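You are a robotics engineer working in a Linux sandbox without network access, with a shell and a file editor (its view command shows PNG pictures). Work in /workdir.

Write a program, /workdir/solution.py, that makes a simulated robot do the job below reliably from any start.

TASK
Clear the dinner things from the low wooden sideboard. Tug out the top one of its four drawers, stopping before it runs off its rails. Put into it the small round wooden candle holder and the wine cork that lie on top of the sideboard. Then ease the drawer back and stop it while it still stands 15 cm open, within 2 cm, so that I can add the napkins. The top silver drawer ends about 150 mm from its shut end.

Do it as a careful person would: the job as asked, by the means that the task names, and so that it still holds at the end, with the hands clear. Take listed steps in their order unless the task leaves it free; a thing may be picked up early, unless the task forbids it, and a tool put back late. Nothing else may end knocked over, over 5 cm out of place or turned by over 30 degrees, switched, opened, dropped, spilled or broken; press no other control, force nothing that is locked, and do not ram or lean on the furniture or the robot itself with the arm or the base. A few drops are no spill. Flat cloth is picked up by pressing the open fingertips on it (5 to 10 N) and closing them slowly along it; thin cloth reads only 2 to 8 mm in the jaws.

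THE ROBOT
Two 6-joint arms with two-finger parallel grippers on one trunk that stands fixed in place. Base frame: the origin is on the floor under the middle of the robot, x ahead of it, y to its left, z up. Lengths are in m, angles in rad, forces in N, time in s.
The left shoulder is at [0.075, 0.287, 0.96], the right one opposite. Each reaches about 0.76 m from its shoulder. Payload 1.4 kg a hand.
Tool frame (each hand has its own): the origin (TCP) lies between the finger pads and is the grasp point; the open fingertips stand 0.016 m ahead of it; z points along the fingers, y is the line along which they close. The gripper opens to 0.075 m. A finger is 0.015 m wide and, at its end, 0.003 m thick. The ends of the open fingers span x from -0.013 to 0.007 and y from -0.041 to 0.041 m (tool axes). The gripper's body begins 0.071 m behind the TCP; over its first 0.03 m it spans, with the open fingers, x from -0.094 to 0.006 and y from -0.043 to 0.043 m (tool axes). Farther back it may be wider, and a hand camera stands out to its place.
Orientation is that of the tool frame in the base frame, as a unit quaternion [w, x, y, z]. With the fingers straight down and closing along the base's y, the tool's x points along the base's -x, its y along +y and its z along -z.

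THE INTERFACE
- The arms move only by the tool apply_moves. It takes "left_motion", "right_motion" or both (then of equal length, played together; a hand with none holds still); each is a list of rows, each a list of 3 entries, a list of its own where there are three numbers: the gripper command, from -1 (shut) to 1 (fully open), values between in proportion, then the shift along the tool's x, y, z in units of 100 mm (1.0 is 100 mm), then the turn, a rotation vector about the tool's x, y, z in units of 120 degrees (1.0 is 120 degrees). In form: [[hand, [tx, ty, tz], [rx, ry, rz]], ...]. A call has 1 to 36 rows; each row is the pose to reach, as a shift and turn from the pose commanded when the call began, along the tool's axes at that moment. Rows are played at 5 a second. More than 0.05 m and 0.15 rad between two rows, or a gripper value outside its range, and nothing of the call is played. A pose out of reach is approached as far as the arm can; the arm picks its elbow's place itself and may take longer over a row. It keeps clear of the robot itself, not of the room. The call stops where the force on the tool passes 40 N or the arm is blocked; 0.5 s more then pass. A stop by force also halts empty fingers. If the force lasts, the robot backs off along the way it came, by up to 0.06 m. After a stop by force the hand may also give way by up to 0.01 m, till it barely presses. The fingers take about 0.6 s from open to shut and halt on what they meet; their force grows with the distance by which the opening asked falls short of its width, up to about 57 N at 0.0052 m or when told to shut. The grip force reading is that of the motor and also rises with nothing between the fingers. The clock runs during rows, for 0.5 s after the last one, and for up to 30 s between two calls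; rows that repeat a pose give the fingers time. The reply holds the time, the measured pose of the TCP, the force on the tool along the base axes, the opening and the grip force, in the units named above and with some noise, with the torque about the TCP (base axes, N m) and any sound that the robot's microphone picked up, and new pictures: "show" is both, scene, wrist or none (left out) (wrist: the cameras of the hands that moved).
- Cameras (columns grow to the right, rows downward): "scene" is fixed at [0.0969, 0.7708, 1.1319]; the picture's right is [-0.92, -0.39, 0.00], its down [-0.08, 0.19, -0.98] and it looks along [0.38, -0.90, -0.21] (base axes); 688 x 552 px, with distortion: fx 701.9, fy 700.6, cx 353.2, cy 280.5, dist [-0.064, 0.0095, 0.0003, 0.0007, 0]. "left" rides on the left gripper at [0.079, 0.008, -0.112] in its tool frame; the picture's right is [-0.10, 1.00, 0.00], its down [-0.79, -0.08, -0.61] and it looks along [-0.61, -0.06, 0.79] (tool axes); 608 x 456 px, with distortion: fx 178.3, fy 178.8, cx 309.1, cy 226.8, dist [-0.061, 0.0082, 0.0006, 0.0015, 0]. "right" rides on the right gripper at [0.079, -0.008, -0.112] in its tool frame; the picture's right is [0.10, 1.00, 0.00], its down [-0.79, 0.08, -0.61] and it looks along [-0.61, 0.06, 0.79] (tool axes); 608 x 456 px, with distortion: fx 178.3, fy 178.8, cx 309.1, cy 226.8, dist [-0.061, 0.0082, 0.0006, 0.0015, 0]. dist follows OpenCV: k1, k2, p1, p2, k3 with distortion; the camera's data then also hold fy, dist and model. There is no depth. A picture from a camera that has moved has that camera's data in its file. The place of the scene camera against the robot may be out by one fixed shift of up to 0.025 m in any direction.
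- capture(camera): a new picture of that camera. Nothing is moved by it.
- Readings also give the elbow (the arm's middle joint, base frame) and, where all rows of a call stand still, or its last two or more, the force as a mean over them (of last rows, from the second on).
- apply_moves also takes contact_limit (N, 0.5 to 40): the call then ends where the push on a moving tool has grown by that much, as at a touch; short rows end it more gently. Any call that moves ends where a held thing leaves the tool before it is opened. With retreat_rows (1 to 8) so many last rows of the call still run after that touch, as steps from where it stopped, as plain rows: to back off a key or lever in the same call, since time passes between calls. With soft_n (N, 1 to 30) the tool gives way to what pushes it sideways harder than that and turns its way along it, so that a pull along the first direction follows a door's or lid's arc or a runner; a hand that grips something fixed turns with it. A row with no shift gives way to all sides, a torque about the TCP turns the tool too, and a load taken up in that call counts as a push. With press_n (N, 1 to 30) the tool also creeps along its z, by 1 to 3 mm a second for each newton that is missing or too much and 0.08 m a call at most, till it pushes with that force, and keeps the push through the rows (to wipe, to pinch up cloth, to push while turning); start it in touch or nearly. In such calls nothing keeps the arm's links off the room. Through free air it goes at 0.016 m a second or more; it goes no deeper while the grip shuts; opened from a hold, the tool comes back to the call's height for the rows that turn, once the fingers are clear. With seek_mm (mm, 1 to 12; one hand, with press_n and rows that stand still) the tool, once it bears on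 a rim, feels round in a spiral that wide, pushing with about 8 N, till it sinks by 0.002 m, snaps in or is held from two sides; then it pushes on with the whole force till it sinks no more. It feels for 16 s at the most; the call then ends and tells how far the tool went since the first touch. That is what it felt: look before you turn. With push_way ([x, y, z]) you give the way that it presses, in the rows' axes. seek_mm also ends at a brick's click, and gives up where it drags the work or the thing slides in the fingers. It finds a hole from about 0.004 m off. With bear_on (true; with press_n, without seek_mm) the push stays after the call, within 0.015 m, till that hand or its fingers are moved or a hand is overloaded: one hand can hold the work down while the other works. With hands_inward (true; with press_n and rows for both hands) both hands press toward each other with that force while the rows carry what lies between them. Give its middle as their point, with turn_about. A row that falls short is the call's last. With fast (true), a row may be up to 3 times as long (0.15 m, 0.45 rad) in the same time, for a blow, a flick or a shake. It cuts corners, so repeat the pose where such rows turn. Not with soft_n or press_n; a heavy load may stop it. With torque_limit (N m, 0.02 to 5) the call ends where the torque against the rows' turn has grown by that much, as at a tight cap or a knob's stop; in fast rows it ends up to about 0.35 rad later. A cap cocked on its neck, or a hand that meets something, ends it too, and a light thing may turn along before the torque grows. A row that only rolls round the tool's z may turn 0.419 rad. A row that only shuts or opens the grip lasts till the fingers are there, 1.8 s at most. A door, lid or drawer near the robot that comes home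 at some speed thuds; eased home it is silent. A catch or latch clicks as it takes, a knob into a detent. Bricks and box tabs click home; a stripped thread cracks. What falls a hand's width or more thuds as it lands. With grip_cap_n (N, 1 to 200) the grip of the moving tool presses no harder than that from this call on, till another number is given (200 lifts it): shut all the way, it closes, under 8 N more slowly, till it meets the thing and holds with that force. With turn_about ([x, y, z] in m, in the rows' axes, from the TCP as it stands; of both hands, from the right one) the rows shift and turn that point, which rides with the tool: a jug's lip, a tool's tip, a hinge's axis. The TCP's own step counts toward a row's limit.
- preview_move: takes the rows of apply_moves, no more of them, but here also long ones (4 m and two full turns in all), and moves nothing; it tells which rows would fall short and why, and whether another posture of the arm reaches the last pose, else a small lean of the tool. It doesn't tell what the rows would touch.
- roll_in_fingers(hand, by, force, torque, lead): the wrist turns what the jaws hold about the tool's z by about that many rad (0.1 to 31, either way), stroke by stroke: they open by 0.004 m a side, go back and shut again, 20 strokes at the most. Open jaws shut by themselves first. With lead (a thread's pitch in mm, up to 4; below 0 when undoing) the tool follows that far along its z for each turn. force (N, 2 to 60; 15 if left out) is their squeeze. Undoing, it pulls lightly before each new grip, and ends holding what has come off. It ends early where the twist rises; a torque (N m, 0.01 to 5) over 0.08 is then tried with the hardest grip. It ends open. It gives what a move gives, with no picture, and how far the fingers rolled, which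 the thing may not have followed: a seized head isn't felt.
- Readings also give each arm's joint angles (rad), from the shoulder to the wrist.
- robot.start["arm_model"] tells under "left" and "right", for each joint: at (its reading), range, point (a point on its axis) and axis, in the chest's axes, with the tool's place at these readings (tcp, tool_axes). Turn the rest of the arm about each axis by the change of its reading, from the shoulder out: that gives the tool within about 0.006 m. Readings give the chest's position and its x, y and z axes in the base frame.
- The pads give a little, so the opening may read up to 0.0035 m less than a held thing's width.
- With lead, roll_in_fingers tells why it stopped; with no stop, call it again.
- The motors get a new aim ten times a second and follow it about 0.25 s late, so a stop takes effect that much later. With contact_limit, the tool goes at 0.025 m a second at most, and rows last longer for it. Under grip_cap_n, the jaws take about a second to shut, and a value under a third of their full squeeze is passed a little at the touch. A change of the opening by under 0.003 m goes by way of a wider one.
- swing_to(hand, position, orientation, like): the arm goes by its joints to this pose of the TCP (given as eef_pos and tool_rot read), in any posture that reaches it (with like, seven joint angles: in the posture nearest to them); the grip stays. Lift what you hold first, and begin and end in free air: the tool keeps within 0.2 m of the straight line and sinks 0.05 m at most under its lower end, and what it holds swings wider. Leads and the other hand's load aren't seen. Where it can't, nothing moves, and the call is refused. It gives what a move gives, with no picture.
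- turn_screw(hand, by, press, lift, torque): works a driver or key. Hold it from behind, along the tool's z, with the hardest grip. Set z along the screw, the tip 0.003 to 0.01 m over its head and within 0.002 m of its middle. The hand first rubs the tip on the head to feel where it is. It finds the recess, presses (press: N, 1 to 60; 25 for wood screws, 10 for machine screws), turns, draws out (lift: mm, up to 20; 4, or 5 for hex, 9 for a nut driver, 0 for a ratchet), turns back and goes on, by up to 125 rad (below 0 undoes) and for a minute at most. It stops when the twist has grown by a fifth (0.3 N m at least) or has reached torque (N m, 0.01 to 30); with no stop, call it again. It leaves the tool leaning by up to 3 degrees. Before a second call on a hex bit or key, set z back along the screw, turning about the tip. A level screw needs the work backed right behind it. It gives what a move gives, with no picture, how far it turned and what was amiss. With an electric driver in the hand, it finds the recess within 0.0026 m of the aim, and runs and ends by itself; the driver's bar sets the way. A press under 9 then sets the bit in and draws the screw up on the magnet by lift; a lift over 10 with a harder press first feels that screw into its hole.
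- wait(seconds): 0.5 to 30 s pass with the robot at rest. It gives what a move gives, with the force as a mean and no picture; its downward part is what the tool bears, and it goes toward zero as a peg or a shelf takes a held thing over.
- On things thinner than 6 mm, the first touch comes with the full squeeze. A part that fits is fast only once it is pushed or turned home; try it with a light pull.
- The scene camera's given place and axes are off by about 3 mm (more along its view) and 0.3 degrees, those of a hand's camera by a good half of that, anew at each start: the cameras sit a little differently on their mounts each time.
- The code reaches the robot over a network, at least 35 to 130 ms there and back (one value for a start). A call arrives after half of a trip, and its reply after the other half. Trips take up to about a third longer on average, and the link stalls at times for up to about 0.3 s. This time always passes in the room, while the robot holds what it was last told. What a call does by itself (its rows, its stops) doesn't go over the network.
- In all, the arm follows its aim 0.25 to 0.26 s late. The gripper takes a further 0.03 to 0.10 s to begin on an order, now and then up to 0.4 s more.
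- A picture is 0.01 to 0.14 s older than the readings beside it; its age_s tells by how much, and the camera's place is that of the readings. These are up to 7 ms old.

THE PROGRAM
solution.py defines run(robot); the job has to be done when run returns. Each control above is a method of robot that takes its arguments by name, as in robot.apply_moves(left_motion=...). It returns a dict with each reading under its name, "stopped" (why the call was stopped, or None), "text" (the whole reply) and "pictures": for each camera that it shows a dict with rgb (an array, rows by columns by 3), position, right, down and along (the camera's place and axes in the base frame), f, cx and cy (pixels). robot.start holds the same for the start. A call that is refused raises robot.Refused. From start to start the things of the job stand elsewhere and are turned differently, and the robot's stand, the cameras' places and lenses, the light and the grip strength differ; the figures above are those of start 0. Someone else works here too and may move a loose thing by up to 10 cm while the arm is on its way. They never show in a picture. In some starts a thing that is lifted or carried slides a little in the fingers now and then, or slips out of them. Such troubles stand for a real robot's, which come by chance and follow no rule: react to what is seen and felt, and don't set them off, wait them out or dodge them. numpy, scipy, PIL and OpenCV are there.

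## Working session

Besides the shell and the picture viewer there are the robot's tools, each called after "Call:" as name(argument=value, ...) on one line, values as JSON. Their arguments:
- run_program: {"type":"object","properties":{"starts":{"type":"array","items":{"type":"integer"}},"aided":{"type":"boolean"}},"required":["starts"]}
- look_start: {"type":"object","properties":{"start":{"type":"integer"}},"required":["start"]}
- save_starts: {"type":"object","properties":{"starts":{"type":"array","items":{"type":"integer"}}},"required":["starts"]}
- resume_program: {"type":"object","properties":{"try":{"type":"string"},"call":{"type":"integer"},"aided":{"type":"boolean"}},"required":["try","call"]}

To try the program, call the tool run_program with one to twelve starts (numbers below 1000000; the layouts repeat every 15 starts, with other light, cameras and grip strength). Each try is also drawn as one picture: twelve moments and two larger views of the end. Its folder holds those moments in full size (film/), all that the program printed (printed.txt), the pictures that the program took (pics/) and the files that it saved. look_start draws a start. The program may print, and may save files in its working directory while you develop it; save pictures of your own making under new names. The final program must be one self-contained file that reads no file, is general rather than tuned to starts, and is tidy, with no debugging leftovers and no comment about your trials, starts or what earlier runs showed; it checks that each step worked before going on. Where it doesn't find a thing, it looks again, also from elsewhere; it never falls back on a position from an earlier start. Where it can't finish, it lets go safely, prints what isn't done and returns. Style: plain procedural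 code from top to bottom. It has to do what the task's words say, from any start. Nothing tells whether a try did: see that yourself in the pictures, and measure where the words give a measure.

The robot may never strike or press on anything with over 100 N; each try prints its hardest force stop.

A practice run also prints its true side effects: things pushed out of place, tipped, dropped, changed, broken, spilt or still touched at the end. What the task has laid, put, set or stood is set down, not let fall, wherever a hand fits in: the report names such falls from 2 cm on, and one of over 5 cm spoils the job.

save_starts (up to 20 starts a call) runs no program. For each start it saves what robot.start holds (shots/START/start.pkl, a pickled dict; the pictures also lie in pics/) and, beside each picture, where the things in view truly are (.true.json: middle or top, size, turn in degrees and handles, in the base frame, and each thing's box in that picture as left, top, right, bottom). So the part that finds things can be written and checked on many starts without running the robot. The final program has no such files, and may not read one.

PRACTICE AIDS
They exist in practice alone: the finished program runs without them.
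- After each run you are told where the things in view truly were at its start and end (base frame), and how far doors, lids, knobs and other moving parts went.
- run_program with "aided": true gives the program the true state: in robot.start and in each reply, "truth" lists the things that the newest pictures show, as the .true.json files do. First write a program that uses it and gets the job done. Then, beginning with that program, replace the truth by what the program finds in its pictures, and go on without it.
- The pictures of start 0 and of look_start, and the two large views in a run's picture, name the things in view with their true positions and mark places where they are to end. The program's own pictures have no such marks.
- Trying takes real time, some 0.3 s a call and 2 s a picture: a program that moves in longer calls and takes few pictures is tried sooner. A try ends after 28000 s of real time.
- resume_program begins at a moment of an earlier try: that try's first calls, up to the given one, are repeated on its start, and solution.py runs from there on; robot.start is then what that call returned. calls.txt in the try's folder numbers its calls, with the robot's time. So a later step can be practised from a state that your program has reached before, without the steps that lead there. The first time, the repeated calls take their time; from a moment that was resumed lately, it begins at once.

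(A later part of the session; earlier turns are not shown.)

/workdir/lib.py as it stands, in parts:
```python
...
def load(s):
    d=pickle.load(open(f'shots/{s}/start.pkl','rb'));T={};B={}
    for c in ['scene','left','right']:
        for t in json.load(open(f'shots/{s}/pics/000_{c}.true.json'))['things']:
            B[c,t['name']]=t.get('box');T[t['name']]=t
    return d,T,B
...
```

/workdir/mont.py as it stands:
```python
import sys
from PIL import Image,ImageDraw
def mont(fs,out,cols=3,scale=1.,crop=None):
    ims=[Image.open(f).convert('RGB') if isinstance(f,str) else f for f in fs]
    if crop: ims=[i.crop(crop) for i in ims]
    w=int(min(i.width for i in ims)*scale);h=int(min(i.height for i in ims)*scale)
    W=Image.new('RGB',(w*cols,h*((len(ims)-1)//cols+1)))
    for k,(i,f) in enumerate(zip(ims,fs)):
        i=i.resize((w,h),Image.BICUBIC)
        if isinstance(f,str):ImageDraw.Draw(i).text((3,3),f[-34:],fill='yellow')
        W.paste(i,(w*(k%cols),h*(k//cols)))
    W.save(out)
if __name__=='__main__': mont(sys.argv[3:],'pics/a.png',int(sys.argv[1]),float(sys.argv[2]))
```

```bash
cd /workdir && sed -n 285,500p main.py
```

```text
    """How much of a disc at each spot on the drawer's pale floor is covered by something."""
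    disc = grid(span(1.2, 0.15), span(1.2, 0.1), [0])
    weight = np.maximum(1.25 - np.linalg.norm(disc, axis=1), 0)
    tones, inside = sample(view, spots[:, None] + radius * disc)
    mark = tones[..., 2] - tones[..., 0]
    bare = np.percentile(mark[inside], 40) if inside.any() else 0
    return np.where(inside, np.clip((mark - bare) / 0.2, 0, 1), 0.5) @ weight / weight.sum()


# ---------------------------------------------------------------- moving

def pose(job, hand):
    reply = job["reply"]
    w, x, y, z = reply[hand + "_tool_rot"]
    return job["room"] @ reply[hand + "_eef_pos"], job["room"] @ Rotation.from_quat([x, y, z, w]).as_matrix()


def opening(job, hand):
    return job["reply"][hand + "_gripper_width"]


def shoulder(job, hand):
    """Where the arm's upright first axis meets the height of its shoulder."""
    return job["room"] @ [0.06, 0.3 * SIDE[hand], 0.96]


def stretch(job, hand, tcp, axes):
    """The distance from shoulder to wrist that this pose (or each of these poses) takes."""
    axes = job["skew"][hand].T @ axes
    fingers = axes[..., 2]
    joint = tcp - 0.1666 * fingers - 0.044 * axes[..., 0] - shoulder(job, hand)
    outward = unit(joint * (X + Y))
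    link = unit((fingers * outward).sum(-1, keepdims=True) * outward + fingers * Z)
    return np.linalg.norm(joint - 0.074 * link - 0.02 * outward, axis=-1)


def move(job, paths, step=0.035, rest=1):
    """Lead each hand through its list of (place, tool axes); False if the robot stopped early."""
    tracks = {hand: [job["aim"][hand]] for hand in paths}
    for leg in zip(*paths.values()):
        changes = []
        for hand, (place, axes) in zip(paths, leg):
            excess = max(stretch(job, hand, place, axes) - ARM_LENGTH, 0)
            place = place - 1.1 * excess * unit((place - shoulder(job, hand)) * (X + Y))
            start, start_axes = tracks[hand][-1]
            turn = Rotation.from_matrix(start_axes.T @ job["skew"][hand].T @ axes).as_rotvec()
            changes.append((hand, start, start_axes, place - start, turn))
        count = 1 + int(max(max(np.linalg.norm(shift) / step, np.linalg.norm(turn) / 0.14)
                            for _, _, _, shift, turn in changes))
        for hand, start, start_axes, shift, turn in changes:
            tracks[hand] += [(start + shift * part, start_axes @ Rotation.from_rotvec(turn * part).as_matrix())
                             for part in np.arange(1, count + 1) / count]
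    tracks = {hand: track[1:] + track[-1:] * rest for hand, track in tracks.items()}
    for first in range(0, max(map(len, tracks.values())), 36):
        motions = {}
        for hand, track in tracks.items():
            start, start_axes = job["aim"][hand]
            grip = float(np.clip(2 * job["jaws"][hand] / FULL_OPENING - 1, -1, 1))
            motions[hand + "_motion"] = [
                [grip, (start_axes.T @ (place - start) / 0.1).tolist(),
                 (Rotation.from_matrix(start_axes.T @ axes).as_rotvec(degrees=True) / 120).tolist()]
                for place, axes in track[first:first + 36]]
        job["reply"] = job["robot"].apply_moves(**motions)
        for hand, track in tracks.items():
            job["aim"][hand] = pose(job, hand) if job["reply"]["stopped"] else track[first:first + 36][-1]
            trace_move(job, hand)
        if job["reply"]["stopped"]:
            return False
    return True


def nudge(job, hand, place, axes, step=0.012):
    """Move so that the reading, not the command, ends at this place."""
    trail = np.clip(job["aim"][hand][0] - pose(job, hand)[0], -0.015, 0.015)
    return move(job, {hand: [(place + trail, axes)]}, step, rest=2)


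def shift(job, hand, by, step=0.02, rest=1):
    place, axes = job["aim"][hand]
    return move(job, {hand: [(place + by, job["skew"][hand] @ axes)]}, step, rest)


def set_jaws(job, hand, width):
    job["jaws"][hand] = width
    shift(job, hand, np.zeros(3), rest=4)


def look(job, hand):
    job["reply"] = {**job["reply"], **job["robot"].capture(camera=hand)}
    view = squared_view(job["reply"]["pictures"][hand], job["room"], pose(job, hand)[0])
    job["skew"][hand] = view["skew"]
    trace_look(job, hand, view)
    return view


def rest_pose(job, hand, heading=-5, tilt=22):
    side = SIDE[hand]
    return job["room"] @ [0.3, 0.26 * side, 1.04], job["room"] @ attitude(heading * side, tilt)


def go_to_rest(job, *hands):
    """Up first, then back to where a hand is clear of everything and sees the drawers."""
    paths = {}
    for hand in hands:
        place, axes = job["aim"][hand]
        if np.linalg.norm(place - rest_pose(job, hand)[0]) > 0.01:
            lifted = place + max(BAR_HEIGHT + TOP_Z + 0.09 - place[2], 0) * Z
            paths[hand] = [(lifted, job["skew"][hand] @ axes), rest_pose(job, hand)]
    if paths and not move(job, paths):
        raise GiveUp("a hand was blocked on its way back")


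def other(hand):
    return "left" if hand == "right" else "right"


# ---------------------------------------------------------------- the drawer

def find_sideboard(job):
    """Find the shut top bar from afar with both hands, then once more from close by."""
    job["jaws"] = {hand: 0.004 for hand in SIDE}
    for heading, tilt in ((-5, 22), (-20, 35), (15, 30)):
        move(job, {hand: [rest_pose(job, hand, heading, tilt)] for hand in SIDE})
        bars = {hand: find_bar(look(job, hand), np.array([0.58, 0, BAR_HEIGHT]), (0.26, 0.35, 0), True)
                for hand in SIDE}
        if all(bar is not None for bar in bars.values()) and np.linalg.norm(bars["left"] - bars["right"]) < 0.06:
            break
    else:
        raise GiveUp("the top drawer's handle was not found")
    job["bar_from_rest"] = bars
    job["bar"] = dict(bars)
    move(job, {hand: [survey_pose(job, hand)] for hand in SIDE})
    for hand in SIDE:
        bar = find_bar(look(job, hand), bars[hand], (0.04, 0.03, 0.036), True)
        if bar is not None:
            job["bar"][hand] = bar


def bar_attitude(job, hand, bar):
    """The fingers slant in under the top's edge, and stand upright near the robot's bench."""
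    ahead = (job["room"].T @ bar)[0]
    return attitude(0, np.interp(ahead, [NEAREST_BAR_X, 0.45], [2, 45]), 90 * SIDE[hand])


def bar_jaws(job, bar):
    return np.interp((job["room"].T @ bar)[0], [NEAREST_BAR_X, 0.35], [0.03, 0.04])


def holds_bar(job, hand):
    return 0.006 < opening(job, hand) < 0.018


def let_go_of_bar(job, hand):
    place, axes = pose(job, hand)
    axes = job["skew"][hand] @ axes
    move(job, {hand: [(place, axes)]}, 0.005)
    set_jaws(job, hand, bar_jaws(job, place))
    move(job, {hand: [(place - 0.03 * axes[:, 2], axes)]}, 0.01, rest=0)
    move(job, {hand: [(place - 0.12 * axes[:, 2], axes)]})


def grip_bar(job, hand):
    """Take hold of the top bar, wherever the drawer now stands."""
    go_to_rest(job, other(hand))
    for distance in (0.06, 0.09, 0.05, 0.12):
        bar = job["bar"][hand] - job["open"] * X
        axes = bar_attitude(job, hand, bar)
        job["jaws"][hand] = bar_jaws(job, bar)
        before = bar - distance * axes[:, 2]
        above = before + (BAR_HEIGHT + TOP_Z + 0.09 - before[2]) * Z - 0.05 * axes[0, 2] * X
        if not move(job, {hand: [(above, axes), (before - 0.03 * axes[:, 2], axes), (before, axes)]}):
            continue
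        shut = job["open"] < 0.01
        bar = find_bar(look(job, hand), bar, (0.036, 0.03, 0.028 if shut else 0), shut)
        if bar is None:
            continue
        if nudge(job, hand, bar - 0.025 * axes[:, 2], axes) and nudge(job, hand, bar, axes, 0.008):
            set_jaws(job, hand, 0)
            if holds_bar(job, hand):
                return
        let_go_of_bar(job, hand)
    raise GiveUp("the top drawer's handle could not be gripped")


def slide_drawer(job, goal):
    """Grip the bar, slide the drawer till it stands this far open, and let go."""
    hand = "left" if (job["room"].T @ sum(job["bar"].values()))[1] > -0.04 else "right"
    for _ in range(3):
        grip_bar(job, hand)
        if job["open"] < 0.01:
            job["shut_x"] = pose(job, hand)[0][0]
        start, start_open = pose(job, hand)[0], job["open"]
        end = start + (start_open - goal) * X
        places = np.linspace(start, end, 5)[1:]
        free = move(job, {hand: [(place, bar_attitude(job, hand, place)) for place in places]}, 0.011, rest=2)
        for _ in range(3):
            short = end[0] - pose(job, hand)[0][0]
            if free and holds_bar(job, hand) and 0.003 < abs(short) < 0.03:
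                free = shift(job, hand, short * X, 0.004, rest=2)
        held = holds_bar(job, hand)
        job["open"] = start_open + start[0] - pose(job, hand)[0][0]
        trace("open by reading", job["open"], held)
        let_go_of_bar(job, hand)
        if not held:
            measure_drawer(job)
        if abs(job["open"] - goal) < 0.02:
            return
    raise GiveUp("the drawer does not slide to %.0f mm" % (1000 * goal))


def measure_drawer(job):
    """See how far the drawer stands open, from where the shut bar was first seen."""
    go_to_rest(job, *SIDE)
    job["jaws"] = {hand: 0.004 for hand in SIDE}
    for tilt in (22, 8):
        move(job, {hand: [rest_pose(job, hand, tilt=tilt)] for hand in SIDE}, rest=3)
```

Call:
run_program(starts=[0,1], aided=true)

```text
start 0: the program ran to its end; ended at 132 s after 79 calls; force stops 0; side effects: none; picture: runs/005_start0/film.png
truly, at the start (base frame, m): top silver drawer middle [0.786, -0.05, 0.707], slid to 0.0 (shut 0.0, open 0.31); candle holder middle [0.735, -0.165, 0.838], turned -88.0 degrees; wine cork middle [0.66, -0.002, 0.845], turned -127.0 degrees
truly, at the end (base frame, m): top silver drawer middle [0.639, -0.05, 0.707], slid to 0.1462 (shut 0.0, open 0.31); candle holder middle [0.633, -0.005, 0.705], turned -31.0 degrees; top silver drawer compartment top [0.697, -0.05, 0.692], turned 0.0 degrees; wine cork middle [0.645, -0.119, 0.712], turned -167.0 degrees
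truly, parts that move: top silver drawer slides from 0 (shut) to 310 (open) mm: 0 at the start, 0 to 254.1 on the way, 146.2 at the end; third silver drawer slides from 0 (shut) to 310 (open) mm: 0 at the start, 0 to 0 on the way, 0 at the end; second silver drawer slides from 0 (shut) to 310 (open) mm: 0 at the start, 0 to 0 on the way, 0 at the end
The top drawer stands 143 mm open.
The candle holder is in the drawer.
The wine cork is in the drawer.

start 1: the program ran to its end; ended at 117 s after 73 calls; force stops 0; side effects: none; picture: runs/005_start1/film.png
truly, at the start (base frame, m): top silver drawer middle [0.636, 0.05, 0.707], slid to 0.0 (shut 0.0, open 0.31); candle holder middle [0.688, -0.157, 0.838], turned -118.0 degrees; wine cork middle [0.631, 0.059, 0.845], turned 28.0 degrees
truly, at the end (base frame, m): top silver drawer middle [0.423, 0.05, 0.707], slid to 0.2126 (shut 0.0, open 0.31); candle holder middle [0.385, 0.089, 0.706], turned -66.0 degrees; top silver drawer compartment top [0.48, 0.05, 0.692], turned 0.0 degrees; wine cork middle [0.409, -0.018, 0.712], turned -15.0 degrees; spoon middle [0.42, 0.068, 0.695], turned -1.0 degrees; spoon middle [0.42, 0.011, 0.695], turned 0.0 degrees; fork middle [0.42, 0.118, 0.693], turned 0.0 degrees; fork middle [0.42, 0.161, 0.693], turned -1.0 degrees; spoon middle [0.42, -0.045, 0.695], turned -2.0 degrees; fork middle [0.42, 0.204, 0.693], turned -1.0 degrees; spoon middle [0.42, -0.103, 0.695], turned -2.0 degrees; fork middle [0.42, 0.244, 0.693], turned 0.0 degrees; spoon middle [0.42, -0.157, 0.695], turned -1.0 degrees; fork middle [0.42, 0.287, 0.693], turned -2.0 degrees
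truly, parts that move: top silver drawer slides from 0 (shut) to 310 (open) mm: 0 at the start, 0 to 222.1 on the way, 212.6 at the end; third silver drawer slides from 0 (shut) to 310 (open) mm: 0 at the start, 0 to 0 on the way, 0 at the end; second silver drawer slides from 0 (shut) to 310 (open) mm: 0 at the start, 0 to 0 on the way, 0 at the end
Not done: the drawer is not left 150 mm open, because the top drawer's handle could not be gripped.
The candle holder is in the drawer.
The wine cork is in the drawer.
```

```bash
cd /workdir && cat runs/005_start0/log.txt | cut -c1-210
```

```text
   2.1 l [0.302 0.259 1.04 ] lag [0 0 0] F [ 1.  -0.3  2.3] w 0.004 
   2.1 r [ 0.299 -0.262  1.041] lag [ 1 -1  1] F [3.7 2.7 3.2] w 0.004 
look 0 find_sideboard left [ 1.4 -1.8 -0.8]
bar [ 0.607 -0.051  0.75 ] guess [0.58 0.   0.75] 0.53
look 1 find_sideboard right [-0.  -2.4 -2. ]
bar [ 0.602 -0.055  0.75 ] guess [0.58 0.   0.75] 0.51
   5.7 l [0.595 0.13  0.953] lag [-3  5  3] F [-2.6  2.4 -0.3] w 0.004 
   5.7 r [ 0.59  -0.181  0.952] lag [-2 -4  2] F [-5.  -1.8 -0.2] w 0.004 
look 2 find_sideboard left [ 1.5 -1.4  0.1]
bar [ 0.608 -0.05   0.752] guess [ 0.607 -0.051  0.75 ] 0.6
look 3 find_sideboard right [ 0.7 -1.9 -2.4]
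bar [ 0.611 -0.054  0.747] guess [ 0.602 -0.055  0.75 ] 0.52
   7.3 l [0.596 0.129 0.954] lag [-2  4  4] F [-4.8  1.2 -0.8] w 0.004 
   7.3 r [ 0.599 -0.18   0.952] lag [-2 -3  2] F [-9.9 -2.5 -1.6] w 0.004 
look 4 survey left [ 1.4 -1.5  0. ]
seen survey left candle holder 0.349 [ 0.732 -0.16   0.827]  true [ 0.735 -0.165  0.838] 0
seen survey left wine cork 0.543 [ 0.662 -0.005  0.823]  true [ 0.66  -0.002  0.845] 0
look 5 survey right [ 0.8 -1.9 -2.4]
seen survey right candle holder 0.335 [ 0.736 -0.168  0.822]  true [ 0.735 -0.165  0.838] 0
seen survey right wine cork 0.399 [ 0.659 -0.01   0.822]  true [ 0.66  -0.002  0.845] 0
   11.5 l [0.304 0.258 1.041] lag [3 0 1] F [-0.6 -1.2  0. ] w 0.004 
   15.3 r [ 0.565 -0.055  0.793] lag [-3 -2  3] F [-4.3 -2.7  1.3] w 0.04 
look 6 grip_bar right [ 1.5 -2.1 -1.6]
bar [ 0.616 -0.056  0.745] guess [ 0.611 -0.054  0.747] 0.56
   17.4 r [ 0.601 -0.052  0.766] lag [-1  2  7] F [-4.8 -3.3  2.2] w 0.04 
   19.2 r [ 0.617 -0.056  0.745] lag [1 2 7] F [-5.5 -2.6  2.1] w 0.04 
   21.0 r [ 0.618 -0.056  0.745] lag [1 2 7] F [-5.3 -3.3  2.4] w 0.012 
   26.9 r [ 0.371 -0.054  0.747] lag [14  2  2] F [ 3.8  1.7 -3.3] w 0.012 
   28.7 r [ 0.359 -0.054  0.747] lag [15  2  2] F [ 5.4  2.7 -4.1] w 0.012 
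open by reading 0.259 True
   30.1 r [ 0.36  -0.054  0.747] lag [ 1 -1  0] F [ 1.5  1.1 -1.5] w 0.012 
   32.0 r [ 0.359 -0.054  0.747] lag [ 1 -1  0] F [ 1.4 -1.1 -0.2] w 0.04 
   33.4 r [ 0.344 -0.053  0.768] lag [ 0  1 -5] F [ 2.9  2.  -1.3] w 0.04 
   34.9 r [ 0.297 -0.054  0.845] lag [-1 -1 -5] F [ 0.5 -1.2 -0.9] w 0.04 
plan left candle holder cost 389.5 swing 5 tilt 80 roll -5 tip 0.013 past 0.008 cam 0.007 spare -0.042
plan right candle holder cost 0.7 swing 0 tilt 56 roll 0 tip 0.009 past 0.014 cam 0.031 spare 0.009
plan left wine cork cost 0.2 swing 0 tilt 50 roll 0 tip 0.009 past 0.014 cam 0.083 spare 0.009
plan right wine cork cost 0.3 swing 0 tilt 52 roll 0 tip 0.009 past 0.014 cam 0.085 spare 0.011
   39.1 r [ 0.688 -0.172  0.877] lag [-3  0  2] F [-6.6 -1.2  0.8] w 0.075 
look 7 look_again right [ 1.2 -1.7 -1.9]
seen close right candle holder 0.492 [ 0.743 -0.171  0.819]  true [ 0.735 -0.165  0.838] 0
plan right candle holder cost 1.0 swing 0 tilt 58 roll 0 tip 0.009 past 0.014 cam 0.023 spare 0.012
   41.4 r [ 0.735 -0.171  0.849] lag [0 2 7] F [-7.2 -2.2  0.6] w 0.075 
look 8 look_again right [ 0.9 -5.1 -2.6]
seen close right candle holder 0.519 [ 0.741 -0.172  0.819]  true [ 0.735 -0.165  0.838] 0
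plan right candle holder cost 1.3 swing 0 tilt 60 roll 0 tip 0.009 past 0.014 cam 0.025 spare 0.010
   43.1 r [ 0.741 -0.173  0.837] lag [0 2 8] F [-6.9 -0.8  0.6] w 0.075 
   45.1 r [ 0.741 -0.173  0.837] lag [0 2 8] F [-0.3  0.4  1.2] w 0.04 
   49.6 r [ 0.535 -0.026  0.753] lag [ 4 -1  7] F [ 0.7 -0.5  1.8] w 0.04 
look 9 put_in right [ 0.2 -0.7 -2.9]
spot [ 0.521 -0.013  0.689] clutter 0.016 0.55
   51.4 r [ 0.522 -0.009  0.732] lag [3 0 8] F [-0.2 -0.5  1.5] w 0.04 
   52.8 r [ 0.518 -0.011  0.714] lag [-2 -2  3] F [-3.  -1.8  1.2] w 0.04 
   54.1 r [ 0.519 -0.01   0.71 ] lag [-1 -1  5] F [-4.4 -2.3  1.9] w 0.04 
   55.3 r [ 0.522 -0.009  0.708] lag [2 0 7] F [-2.9 -2.4  2.9] w 0.04 
   56.5 r [ 0.525 -0.007  0.708] lag [ 5  2 12] F [-3.4 -2.   4. ] w 0.04 
   57.8 r [ 0.529 -0.005  0.707] lag [ 9  4 17] F [-3.7 -3.2  4.5] w 0.04 
   58.8 r [ 0.529 -0.005  0.708] lag [ 9  4 10] F [-1.2 -1.5  2. ] w 0.04 
release [ 0.527 -0.009  0.691] floor 0.689
   60.6 r [ 0.525 -0.007  0.705] lag [5 2 7] F [ 0.   0.2 -0.1] w 0.058 
   62.3 r [ 0.52  -0.009  0.743] lag [ 0  0 -5] F [ 3.3  0.3 -1.8] w 0.058 
look 10 find_in_drawer right [ 0.3 -0.6 -3.1]
seen drawer right candle holder 0.169 [ 0.607 -0.087  0.686]  true [ 0.525 -0.005  0.705] 0
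   64.8 r [ 0.519 -0.009  0.922] lag [ 0  0 -9] F [-0.3 -0.4 -1.5] w 0.058 
plan left wine cork cost 0.2 swing 0 tilt 50 roll 0 tip 0.009 past 0.014 cam 0.083 spare 0.009
plan right wine cork cost 0.2 swing 0 tilt 50 roll 0 tip 0.009 past 0.014 cam 0.084 spare 0.010
   68.2 r [ 0.299 -0.26   1.036] lag [ 0  2 -4] F [ 0.2  0.8 -1.7] w 0.058 
   72.2 l [0.621 0.019 0.879] lag [-2  4  2] F [-6.2  3.4  0. ] w 0.075 
look 11 look_again left [ 2.6 -1.6  2.3]
seen close left wine cork 0.51 [ 0.666 -0.004  0.822]  true [ 0.66  -0.002  0.845] 0
plan left wine cork cost 0.2 swing 0 tilt 50 roll 0 tip 0.009 past 0.014 cam 0.079 spare 0.007
   74.8 l [ 0.659 -0.004  0.853] lag [0 0 5] F [-7.2  3.5  0.5] w 0.075 
look 12 look_again left [ 2.2 -1.5  2.7]
seen close left wine cork 0.606 [ 0.667 -0.004  0.824]  true [ 0.66  -0.002  0.845] 0
plan left wine cork cost 0.4 swing 0 tilt 52 roll 0 tip 0.009 past 0.014 cam 0.079 spare 0.013
   76.8 l [ 0.667 -0.005  0.846] lag [-1 -1  8] F [-6.1  2.1  1. ] w 0.075 
   78.0 l [ 0.667 -0.004  0.839] lag [-3 -1  5] F [-6.6  2.6  2. ] w 0.075 
   79.2 l [ 0.671 -0.006  0.845] lag [-1 -2  7] F [-7.8  2.9  0.8] w 0.075 
   81.3 l [ 0.673 -0.006  0.845] lag [ 2 -2  7] F [-0.5 -0.4  0.2] w 0.021 
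   84.7 l [ 0.532 -0.083  0.763] lag [2 1 9] F [0.6 0.2 1.8] w 0.021 
look 13 put_in left [ 0.9 -1.9  1.6]
spot [ 0.534 -0.119  0.694] clutter 0.028 0.999
   86.9 l [ 0.538 -0.129  0.736] lag [2 1 6] F [-5.   4.7  2.4] w 0.021 
   88.2 l [ 0.537 -0.128  0.726] lag [1 1 6] F [-5.1  5.5  2.4] w 0.021 
   89.4 l [ 0.537 -0.128  0.721] lag [1 1 6] F [-1.6  1.6  1.9] w 0.021 
   90.6 l [ 0.536 -0.128  0.717] lag [1 0 7] F [-3.3  3.2  2.1] w 0.021 
   91.9 l [ 0.538 -0.129  0.714] lag [ 2 -1  9] F [-2.9  3.5  2.1] w 0.021 
   93.1 l [ 0.539 -0.13   0.713] lag [ 4 -2 13] F [-3.8  3.4  2.4] w 0.021 
   94.3 l [ 0.54  -0.131  0.713] lag [ 5 -3 18] F [-6.9  5.6  5. ] w 0.021 
   95.4 l [ 0.54  -0.131  0.713] lag [ 5 -3 11] F [-5.3  4.7  3.5] w 0.021 
release [ 0.536 -0.123  0.693] floor 0.694
   97.2 l [ 0.54  -0.131  0.713] lag [ 5 -3 11] F [-3.   3.   1.6] w 0.039 
   98.8 l [ 0.536 -0.127  0.745] lag [ 0  1 -7] F [ 4.5 -3.3 -1.3] w 0.039 
look 14 find_in_drawer left [ 1.1 -2.   1.1]
seen drawer left wine cork 0.617 [ 0.537 -0.123  0.693]  true [ 0.537 -0.119  0.712] 0
   101.5 l [ 0.521 -0.115  0.924] lag [-1  1 -8] F [ 1.9 -1.2 -1.9] w 0.039 
   105.2 l [0.304 0.258 1.04 ] lag [ 3 -1  0] F [ 0.  -1.2  1.6] w 0.039 
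   109.0 r [ 0.325 -0.05   0.806] lag [0 3 5] F [-0.3  0.8  1.6] w 0.04 
look 15 grip_bar right [ 2.1 -9.8 -1.1]
bar [ 0.371 -0.056  0.747] guess [ 0.352 -0.054  0.747] 0.43
   111.2 r [ 0.359 -0.059  0.768] lag [-1  1  2] F [-3.  -2.4  1.2] w 0.04 
   112.8 r [ 0.37  -0.058  0.748] lag [-2 -1  3] F [-3.8 -2.6  2.1] w 0.04 
   114.7 r [ 0.363 -0.058  0.744] lag [-9 -1 -1] F [-2.9 -3.1  1.9] w 0.011 
   117.9 r [ 0.459 -0.058  0.742] lag [-14   0  -2] F [-5.9 -1.7  2.6] w 0.011 
   119.8 r [ 0.473 -0.058  0.742] lag [-13   0  -2] F [-6.4 -3.7  3.4] w 0.011 
open by reading 0.149 True
   121.2 r [ 0.472 -0.057  0.742] lag [-1  1  0] F [-3.1 -2.7  2. ] w 0.011 
   123.2 r [ 0.472 -0.057  0.742] lag [-1  1  0] F [-1.9 -1.6  1.1] w 0.04 
   124.7 r [ 0.454 -0.059  0.758] lag [ 1  0 -6] F [ 3.2  2.4 -3.1] w 0.04 
   126.1 r [ 0.394 -0.058  0.827] lag [ 2  1 -3] F [ 2.3  1.6 -1.2] w 0.04 
   129.9 r [ 0.298 -0.26   1.038] lag [-1  1 -2] F [2.  2.1 1.3] w 0.04 
   131.6 l [0.303 0.258 1.04 ] lag [ 2 -1  0] F [2.1 1.7 1. ] w 0.004 
   131.6 r [ 0.298 -0.26   1.038] lag [-1  2 -2] F [ 0.7  0.8 -0.7] w 0.004 
look 16 measure_drawer left [ 1.4 -1.8 -0.5]
bar [ 0.462 -0.051  0.75 ] guess [ 0.457 -0.051  0.75 ] 0.6
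look 17 measure_drawer right [-0.4 -2.7 -1.8]
bar [ 0.461 -0.055  0.75 ] guess [ 0.452 -0.055  0.75 ] 0.56
open by sight [0.145 0.141]
```

View /workdir/runs/005_start0/film.png

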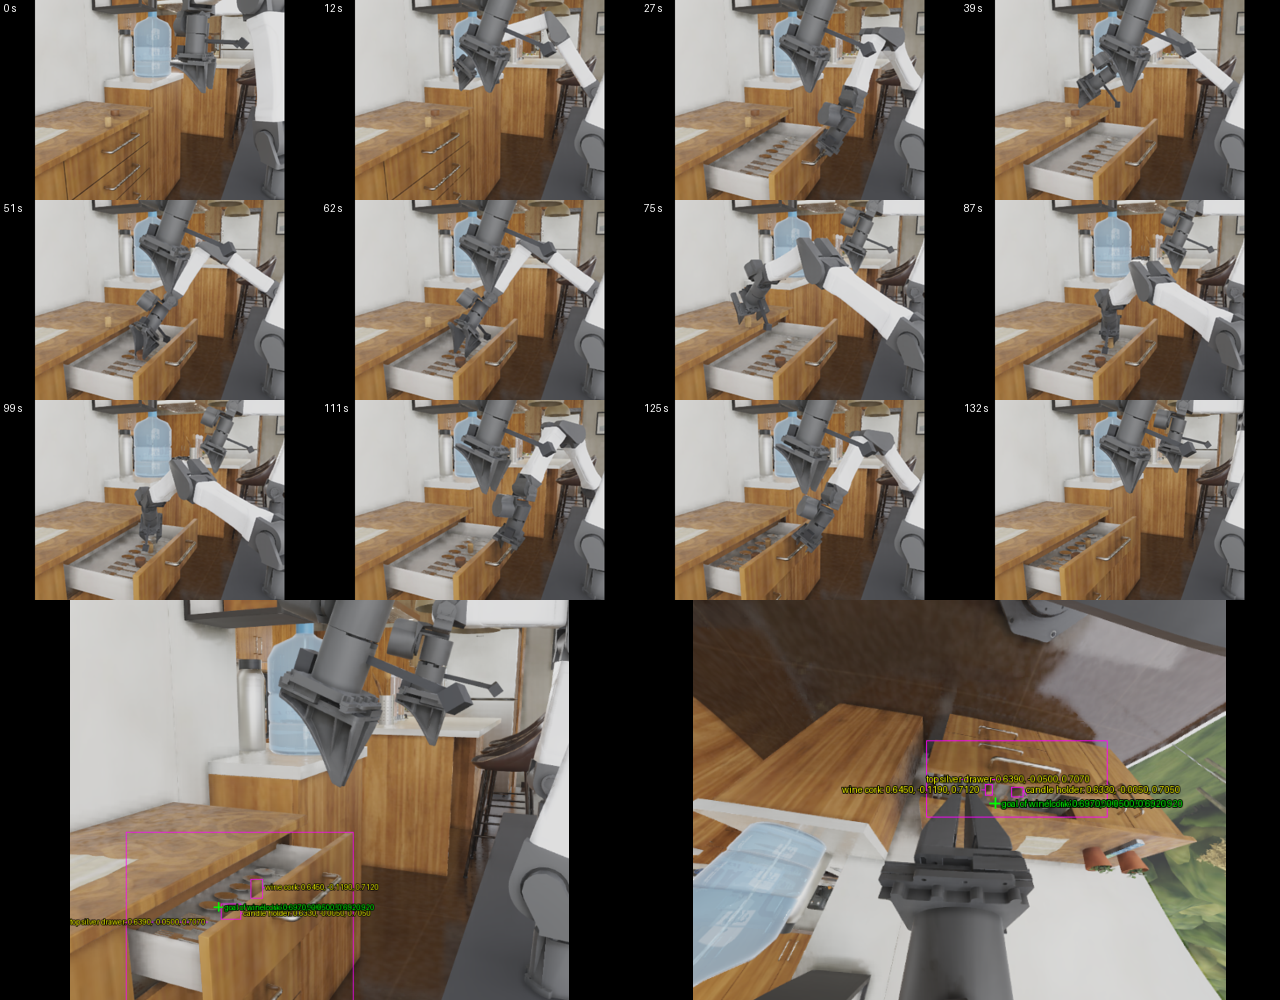

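```bash
cd /workdir && cat runs/005_start1/log.txt | cut -c1-190
```

```text
   1.7 l [0.299 0.261 1.042] lag [0 0 2] F [ 0.9 -1.4  1.3] w 0.004 
   1.7 r [ 0.302 -0.258  1.041] lag [1 1 1] F [0.9 1.4 2.1] w 0.004 
look 0 find_sideboard left [-0.7  0.4  0.2]
bar [0.46  0.053 0.75 ] guess [0.58 0.   0.75] 0.56
look 1 find_sideboard right [-0.7 -3.4  0.3]
bar [0.455 0.046 0.75 ] guess [0.58 0.   0.75] 0.52
   4.6 l [0.449 0.178 0.953] lag [-1  1  3] F [-2.5  2.1 -0.2] w 0.004 
   4.6 r [ 0.442 -0.129  0.949] lag [-3 -3 -1] F [-2.7 -3.  -0.8] w 0.004 
look 2 find_sideboard left [-0.5  0.7  0.2]
bar [0.458 0.051 0.754] guess [0.46  0.053 0.75 ] 0.53
look 3 find_sideboard right [-0.2 -3.3 -0.3]
bar [0.457 0.044 0.749] guess [0.455 0.046 0.75 ] 0.54
   6.2 l [0.449 0.176 0.952] lag [1 0 2] F [2.  1.4 1.7] w 0.004 
   6.2 r [ 0.445 -0.129  0.95 ] lag [-1 -1  0] F [-4.6 -3.5 -0.8] w 0.004 
look 4 survey left [-0.5  0.8  0.1]
seen survey left candle holder 0.509 [ 0.681 -0.149  0.828]  true [ 0.688 -0.157  0.838] 0
seen survey left wine cork 0.534 [0.631 0.059 0.827]  true [0.631 0.059 0.845] 0
look 5 survey right [-0.1 -3.3 -0.2]
seen survey right candle holder 0.399 [ 0.677 -0.159  0.821]  true [ 0.688 -0.157  0.838] 0
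seen survey right wine cork 0.445 [0.623 0.052 0.821]  true [0.631 0.059 0.845] 0
   9.8 r [ 0.301 -0.258  1.038] lag [ 0  1 -2] F [-1.5  0.7 -4.2] w 0.004 
   13.7 l [0.413 0.052 0.799] lag [-2  1  2] F [-2.6  2.7  2.7] w 0.04 
look 6 grip_bar left [-0.4  1.1 -0.5]
bar [0.457 0.05  0.755] guess [0.458 0.051 0.754] 0.6
   15.7 l [0.439 0.049 0.773] lag [-3  0  3] F [-2.5  2.5  2.3] w 0.04 
   17.6 l [0.457 0.051 0.755] lag [-3  1  3] F [-3.1  1.6  2. ] w 0.04 
   19.6 l [0.458 0.051 0.756] lag [-2  1  4] F [-2.6  2.1  2.6] w 0.012 
   25.5 l [0.248 0.048 0.758] lag [23 -2  2] F [ 4.9 -1.4 -2.1] w 0.012 
   27.1 l [0.234 0.048 0.758] lag [32 -2  2] F [ 5.1 -1.7 -2.3] w 0.012  left hand out of reach, approached as far as the arm can: row 5 (row 5: the arm would meet the robot's body; short by
   27.9 l [0.234 0.048 0.758] lag [42 -2  2] F [ 4.6 -1.1 -1.6] w 0.012  left hand out of reach, approached as far as the arm can: row 1 (row 1: the arm would meet the robot's body; short by
   28.8 l [0.234 0.048 0.758] lag [51 -2  2] F [ 5.3 -2.6 -0.9] w 0.012  left hand out of reach, approached as far as the arm can: row 1 (row 1: the arm would meet the robot's body; short by
open by reading 0.224 True
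   31.8 l [0.249 0.049 0.758] lag [15  1  0] F [-5.   3.4  0.8] w 0.012 
   33.7 l [0.257 0.048 0.76 ] lag [23  0  2] F [-2.7  1.8  1.5] w 0.031 
   35.1 l [0.255 0.05  0.782] lag [25  2 -5] F [ 0.3  0.6 -2.5] w 0.031 
   36.5 l [0.246 0.05  0.872] lag [27  2 -6] F [ 0.5  3.3 -1.7] w 0.031 
plan left candle holder cost 361.1 swing 0 tilt 78 roll 5 tip 0.013 past 0.008 cam -0.057 spare 0.003
plan right candle holder cost 0.0 swing 0 tilt 44 roll 0 tip 0.009 past 0.014 cam 0.036 spare 0.013
plan left wine cork cost 0.0 swing 0 tilt 44 roll 0 tip 0.009 past 0.014 cam 0.036 spare 0.042
plan right wine cork cost 0.3 swing 0 tilt 52 roll 0 tip 0.013 past 0.014 cam 0.019 spare 0.013
   40.2 l [0.328 0.261 1.036] lag [29  0 -4] F [ 0.5 -0.6 -3.2] w 0.031 
   43.8 r [ 0.635 -0.168  0.882] lag [-4 -3  3] F [-6.7 -1.1  0.3] w 0.075 
look 7 look_again right [ 0.2 -3.7 -0. ]
seen close right candle holder 0.39 [ 0.683 -0.156  0.819]  true [ 0.688 -0.157  0.838] 0
plan right candle holder cost 0.0 swing 0 tilt 44 roll 0 tip 0.009 past 0.014 cam 0.036 spare 0.008
   46.2 r [ 0.678 -0.157  0.85 ] lag [ 0 -1  6] F [-2.  -0.2  0.5] w 0.075 
look 8 look_again right [ 9.2 -5.2  1.7]
seen close right candle holder 0.404 [ 0.691 -0.152  0.818]  true [ 0.688 -0.157  0.838] 0
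plan right candle holder cost 1.3 swing 0 tilt 50 roll 0 tip 0.009 past 0.014 cam 0.020 spare 0.011
   48.1 r [ 0.692 -0.152  0.838] lag [-1 -2  7] F [-7.4 -2.4  1.7] w 0.075 
   50.1 r [ 0.692 -0.152  0.839] lag [ 0 -2  7] F [ 0.4 -0.5  1.5] w 0.04 
   55.5 r [0.396 0.073 0.756] lag [2 1 5] F [0.5 0.6 1.6] w 0.04 
look 9 put_in right [ 0.7 -3.3 -1.1]
spot [0.384 0.079 0.691] clutter 0.01 0.541
   57.4 r [0.385 0.082 0.734] lag [1 1 4] F [-0.8  0.2  1.1] w 0.04 
   58.6 r [0.384 0.081 0.721] lag [-1 -1  2] F [-0.4 -0.4  2.4] w 0.04 
   59.8 r [0.383 0.08  0.716] lag [-2 -2  2] F [-2.6 -2.   2.2] w 0.04 
   61.0 r [0.383 0.08  0.71 ] lag [-2 -2  1] F [-3.2 -1.2  2. ] w 0.04 
   62.3 r [0.386 0.083 0.709] lag [1 1 5] F [-3.4 -2.7  2.8] w 0.04 
   63.5 r [0.389 0.085 0.709] lag [ 3  3 10] F [-3.2 -2.3  5.3] w 0.04 
   64.6 r [0.389 0.085 0.709] lag [3 3 3] F [ 0.1  1.6 -1.3] w 0.04 
release [0.387 0.082 0.689] floor 0.691
   66.4 r [0.388 0.085 0.709] lag [3 3 2] F [-0.1  0.2 -0.5] w 0.058 
   68.1 r [0.386 0.081 0.752] lag [ 1 -1 -5] F [ 1.6  1.6 -1.2] w 0.058 
look 10 find_in_drawer right [ 0.6 -3.5 -0.9]
seen drawer right candle holder 0.161 [0.478 0.005 0.684]  true [0.385 0.089 0.706] 6
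   70.4 r [0.385 0.08  0.922] lag [ 0 -2 -8] F [ 0.5  0.2 -2.2] w 0.058 
plan left wine cork cost 0.0 swing 0 tilt 44 roll 0 tip 0.009 past 0.014 cam 0.036 spare 0.042
plan right wine cork cost 0.3 swing 0 tilt 52 roll 0 tip 0.013 past 0.014 cam 0.019 spare 0.011
   73.9 r [ 0.3   -0.258  1.037] lag [-1  1 -3] F [-0.9  0.2 -3.4] w 0.058 
   77.5 l [0.619 0.08  0.886] lag [27  4  3] F [-6.1  3.1  0.3] w 0.075 
look 11 look_again left [4.4 1.1 0.3]
seen close left wine cork 0.51 [0.634 0.06  0.826]  true [0.631 0.059 0.845] 0
plan left wine cork cost 0.0 swing 0 tilt 44 roll 0 tip 0.009 past 0.014 cam 0.036 spare 0.047
   79.9 l [0.637 0.061 0.855] lag [26  1  4] F [-7.1  2.1  0.6] w 0.075 
look 12 look_again left [ 0.2  0.6 -0.6]
seen close left wine cork 0.565 [0.634 0.059 0.83 ]  true [0.631 0.059 0.845] 0
plan left wine cork cost 0.0 swing 0 tilt 44 roll 0 tip 0.009 past 0.014 cam 0.036 spare 0.038
   81.8 l [0.651 0.058 0.853] lag [29  2  7] F [-7.6  3.3 -0.2] w 0.075 
   83.0 l [0.651 0.058 0.851] lag [29  2  8] F [-4.6  3.1  1.1] w 0.075 
   84.3 l [0.651 0.058 0.85 ] lag [29  2  8] F [-2.4  1.5  1.3] w 0.075 
   86.3 l [0.651 0.057 0.851] lag [30  1  9] F [1.  0.5 0.7] w 0.019 
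   90.9 l [0.435 0.012 0.762] lag [30  0  5] F [-0.8 -0.2  1.8] w 0.019 
look 13 put_in left [-0.1  1.6  0.1]
spot [ 0.386 -0.022  0.696] clutter 0.048 0.993
   93.2 l [ 0.411 -0.035  0.741] lag [29  1  4] F [-0.8  0.6  2.7] w 0.019 
   94.4 l [ 0.409 -0.034  0.728] lag [27  3  2] F [-2.3  3.2  3.1] w 0.019 
   95.7 l [ 0.409 -0.035  0.724] lag [28  2  3] F [-1.4  3.3  1.6] w 0.019 
   96.9 l [ 0.408 -0.034  0.718] lag [27  3  3] F [-2.1  2.8  2. ] w 0.019 
   98.2 l [ 0.412 -0.037  0.718] lag [31  0  7] F [-2.9  4.5  4.8] w 0.019 
   99.4 l [ 0.414 -0.039  0.718] lag [33 -2 12] F [-3.1  3.8  5.4] w 0.019 
   100.5 l [ 0.414 -0.039  0.718] lag [33 -2  5] F [-0.9  0.7 -0.5] w 0.019 
release [ 0.403 -0.025  0.697] floor 0.696
   102.3 l [ 0.414 -0.039  0.718] lag [33 -2  5] F [0.1 1.9 1.4] w 0.037 
   103.9 l [ 0.411 -0.037  0.759] lag [30  0 -4] F [ 2.8 -1.4 -3.2] w 0.037 
look 14 find_in_drawer left [0.2 1.2 1.3]
seen drawer left wine cork 0.607 [ 0.409 -0.022  0.696]  true [ 0.409 -0.018  0.712] 0
   106.4 l [ 0.41  -0.036  0.921] lag [28  1 -8] F [ 3.7 -1.4 -2.7] w 0.037 
   109.5 l [0.258 0.047 0.818] lag [28 -4  4] F [-2.5  1.2  1.8] w 0.03 
look 15 grip_bar left [ 0.  -0.3  0.4]
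bar [0.247 0.05  0.754] guess [0.234 0.051 0.754] 0.18
   111.7 l [0.257 0.049 0.848] lag [29 -3  4] F [ 1.2 -1.9  0.8] w 0.03 
look 16 grip_bar left [0.4 0.2 0.3]
bar [0.246 0.051 0.754] guess [0.234 0.051 0.754] 0.21
   114.1 l [0.259 0.047 0.808] lag [29 -4  4] F [-0.8  0.1  1.5] w 0.03 
look 17 grip_bar left [ 0.4  0.3 -0.7]
bar [0.246 0.049 0.754] guess [0.234 0.051 0.754] 0.16
   116.4 l [0.255 0.049 0.878] lag [29 -2  5] F [0.5 0.2 2.4] w 0.03 
look 18 grip_bar left [0.2 0.6 0.5]
bar [0.246 0.051 0.754] guess [0.234 0.051 0.754] 0.21
```

```bash
cd /workdir && grep "out of reach" runs/005_start1/log.txt | cut -c80-500; cat > lk.py <<'E'
import sys,pickle,numpy as np
from PIL import Image,ImageDraw
from mont import mont
# usage: lk.py cols scale run:idx,idx ...
ims=[]
for a in sys.argv[3:]:
    r,ix=a.split(':');L=pickle.load(open(f'runs/{r}/log.pkl','rb'))
    for i in ix.split(','):
        e=L[int(i)];im=Image.fromarray(e['reply']['pictures'][e['hand']]['rgb']).rotate(180)
        ImageDraw.Draw(im).text((3,3),f"{r} {i} {e['tag']} {e['hand']}",fill='yellow');ims.append(im)
mont(ims,'pics/a.png',int(sys.argv[1]),float(sys.argv[2]))
E
python3 lk.py 3 1 005_start0:8,9,10,15 005_start1:8,10,13,15,18; python3 -c "
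import pickle
L=pickle.load(open('runs/005_start0/log.pkl','rb'));print(L[3]['reply'].keys());print(L[3]['reply']['text'])"
```

```text
and out of reach, approached as far as the arm can: row 5 (row 5: the arm would meet the robot's body; short by 0.006 m and 0.0 rad)
and out of reach, approached as far as the arm can: row 1 (row 1: the arm would meet the robot's body; short by 0.003 m and 0.0 rad)
and out of reach, approached as far as the arm can: row 1 (row 1: the arm would meet the robot's body; short by 0.003 m and 0.0 rad)
dict_keys(['stopped', 'text', 't', 'left_eef_pos', 'left_tool_rot', 'left_contact_force', 'left_ft_torque', 'left_gripper_width', 'left_gripper_force', 'left_joint angles', 'left_elbow', 'right_eef_pos', 'right_tool_rot', 'right_contact_force', 'right_ft_torque', 'right_gripper_width', 'right_gripper_force', 'right_joint angles', 'right_elbow', "left joints allow a turn about the tool's z of", "right joints allow a turn about the tool's z of", 'chest position', 'chest axes', 'truth', 'pictures', 'taken'])
taken
```

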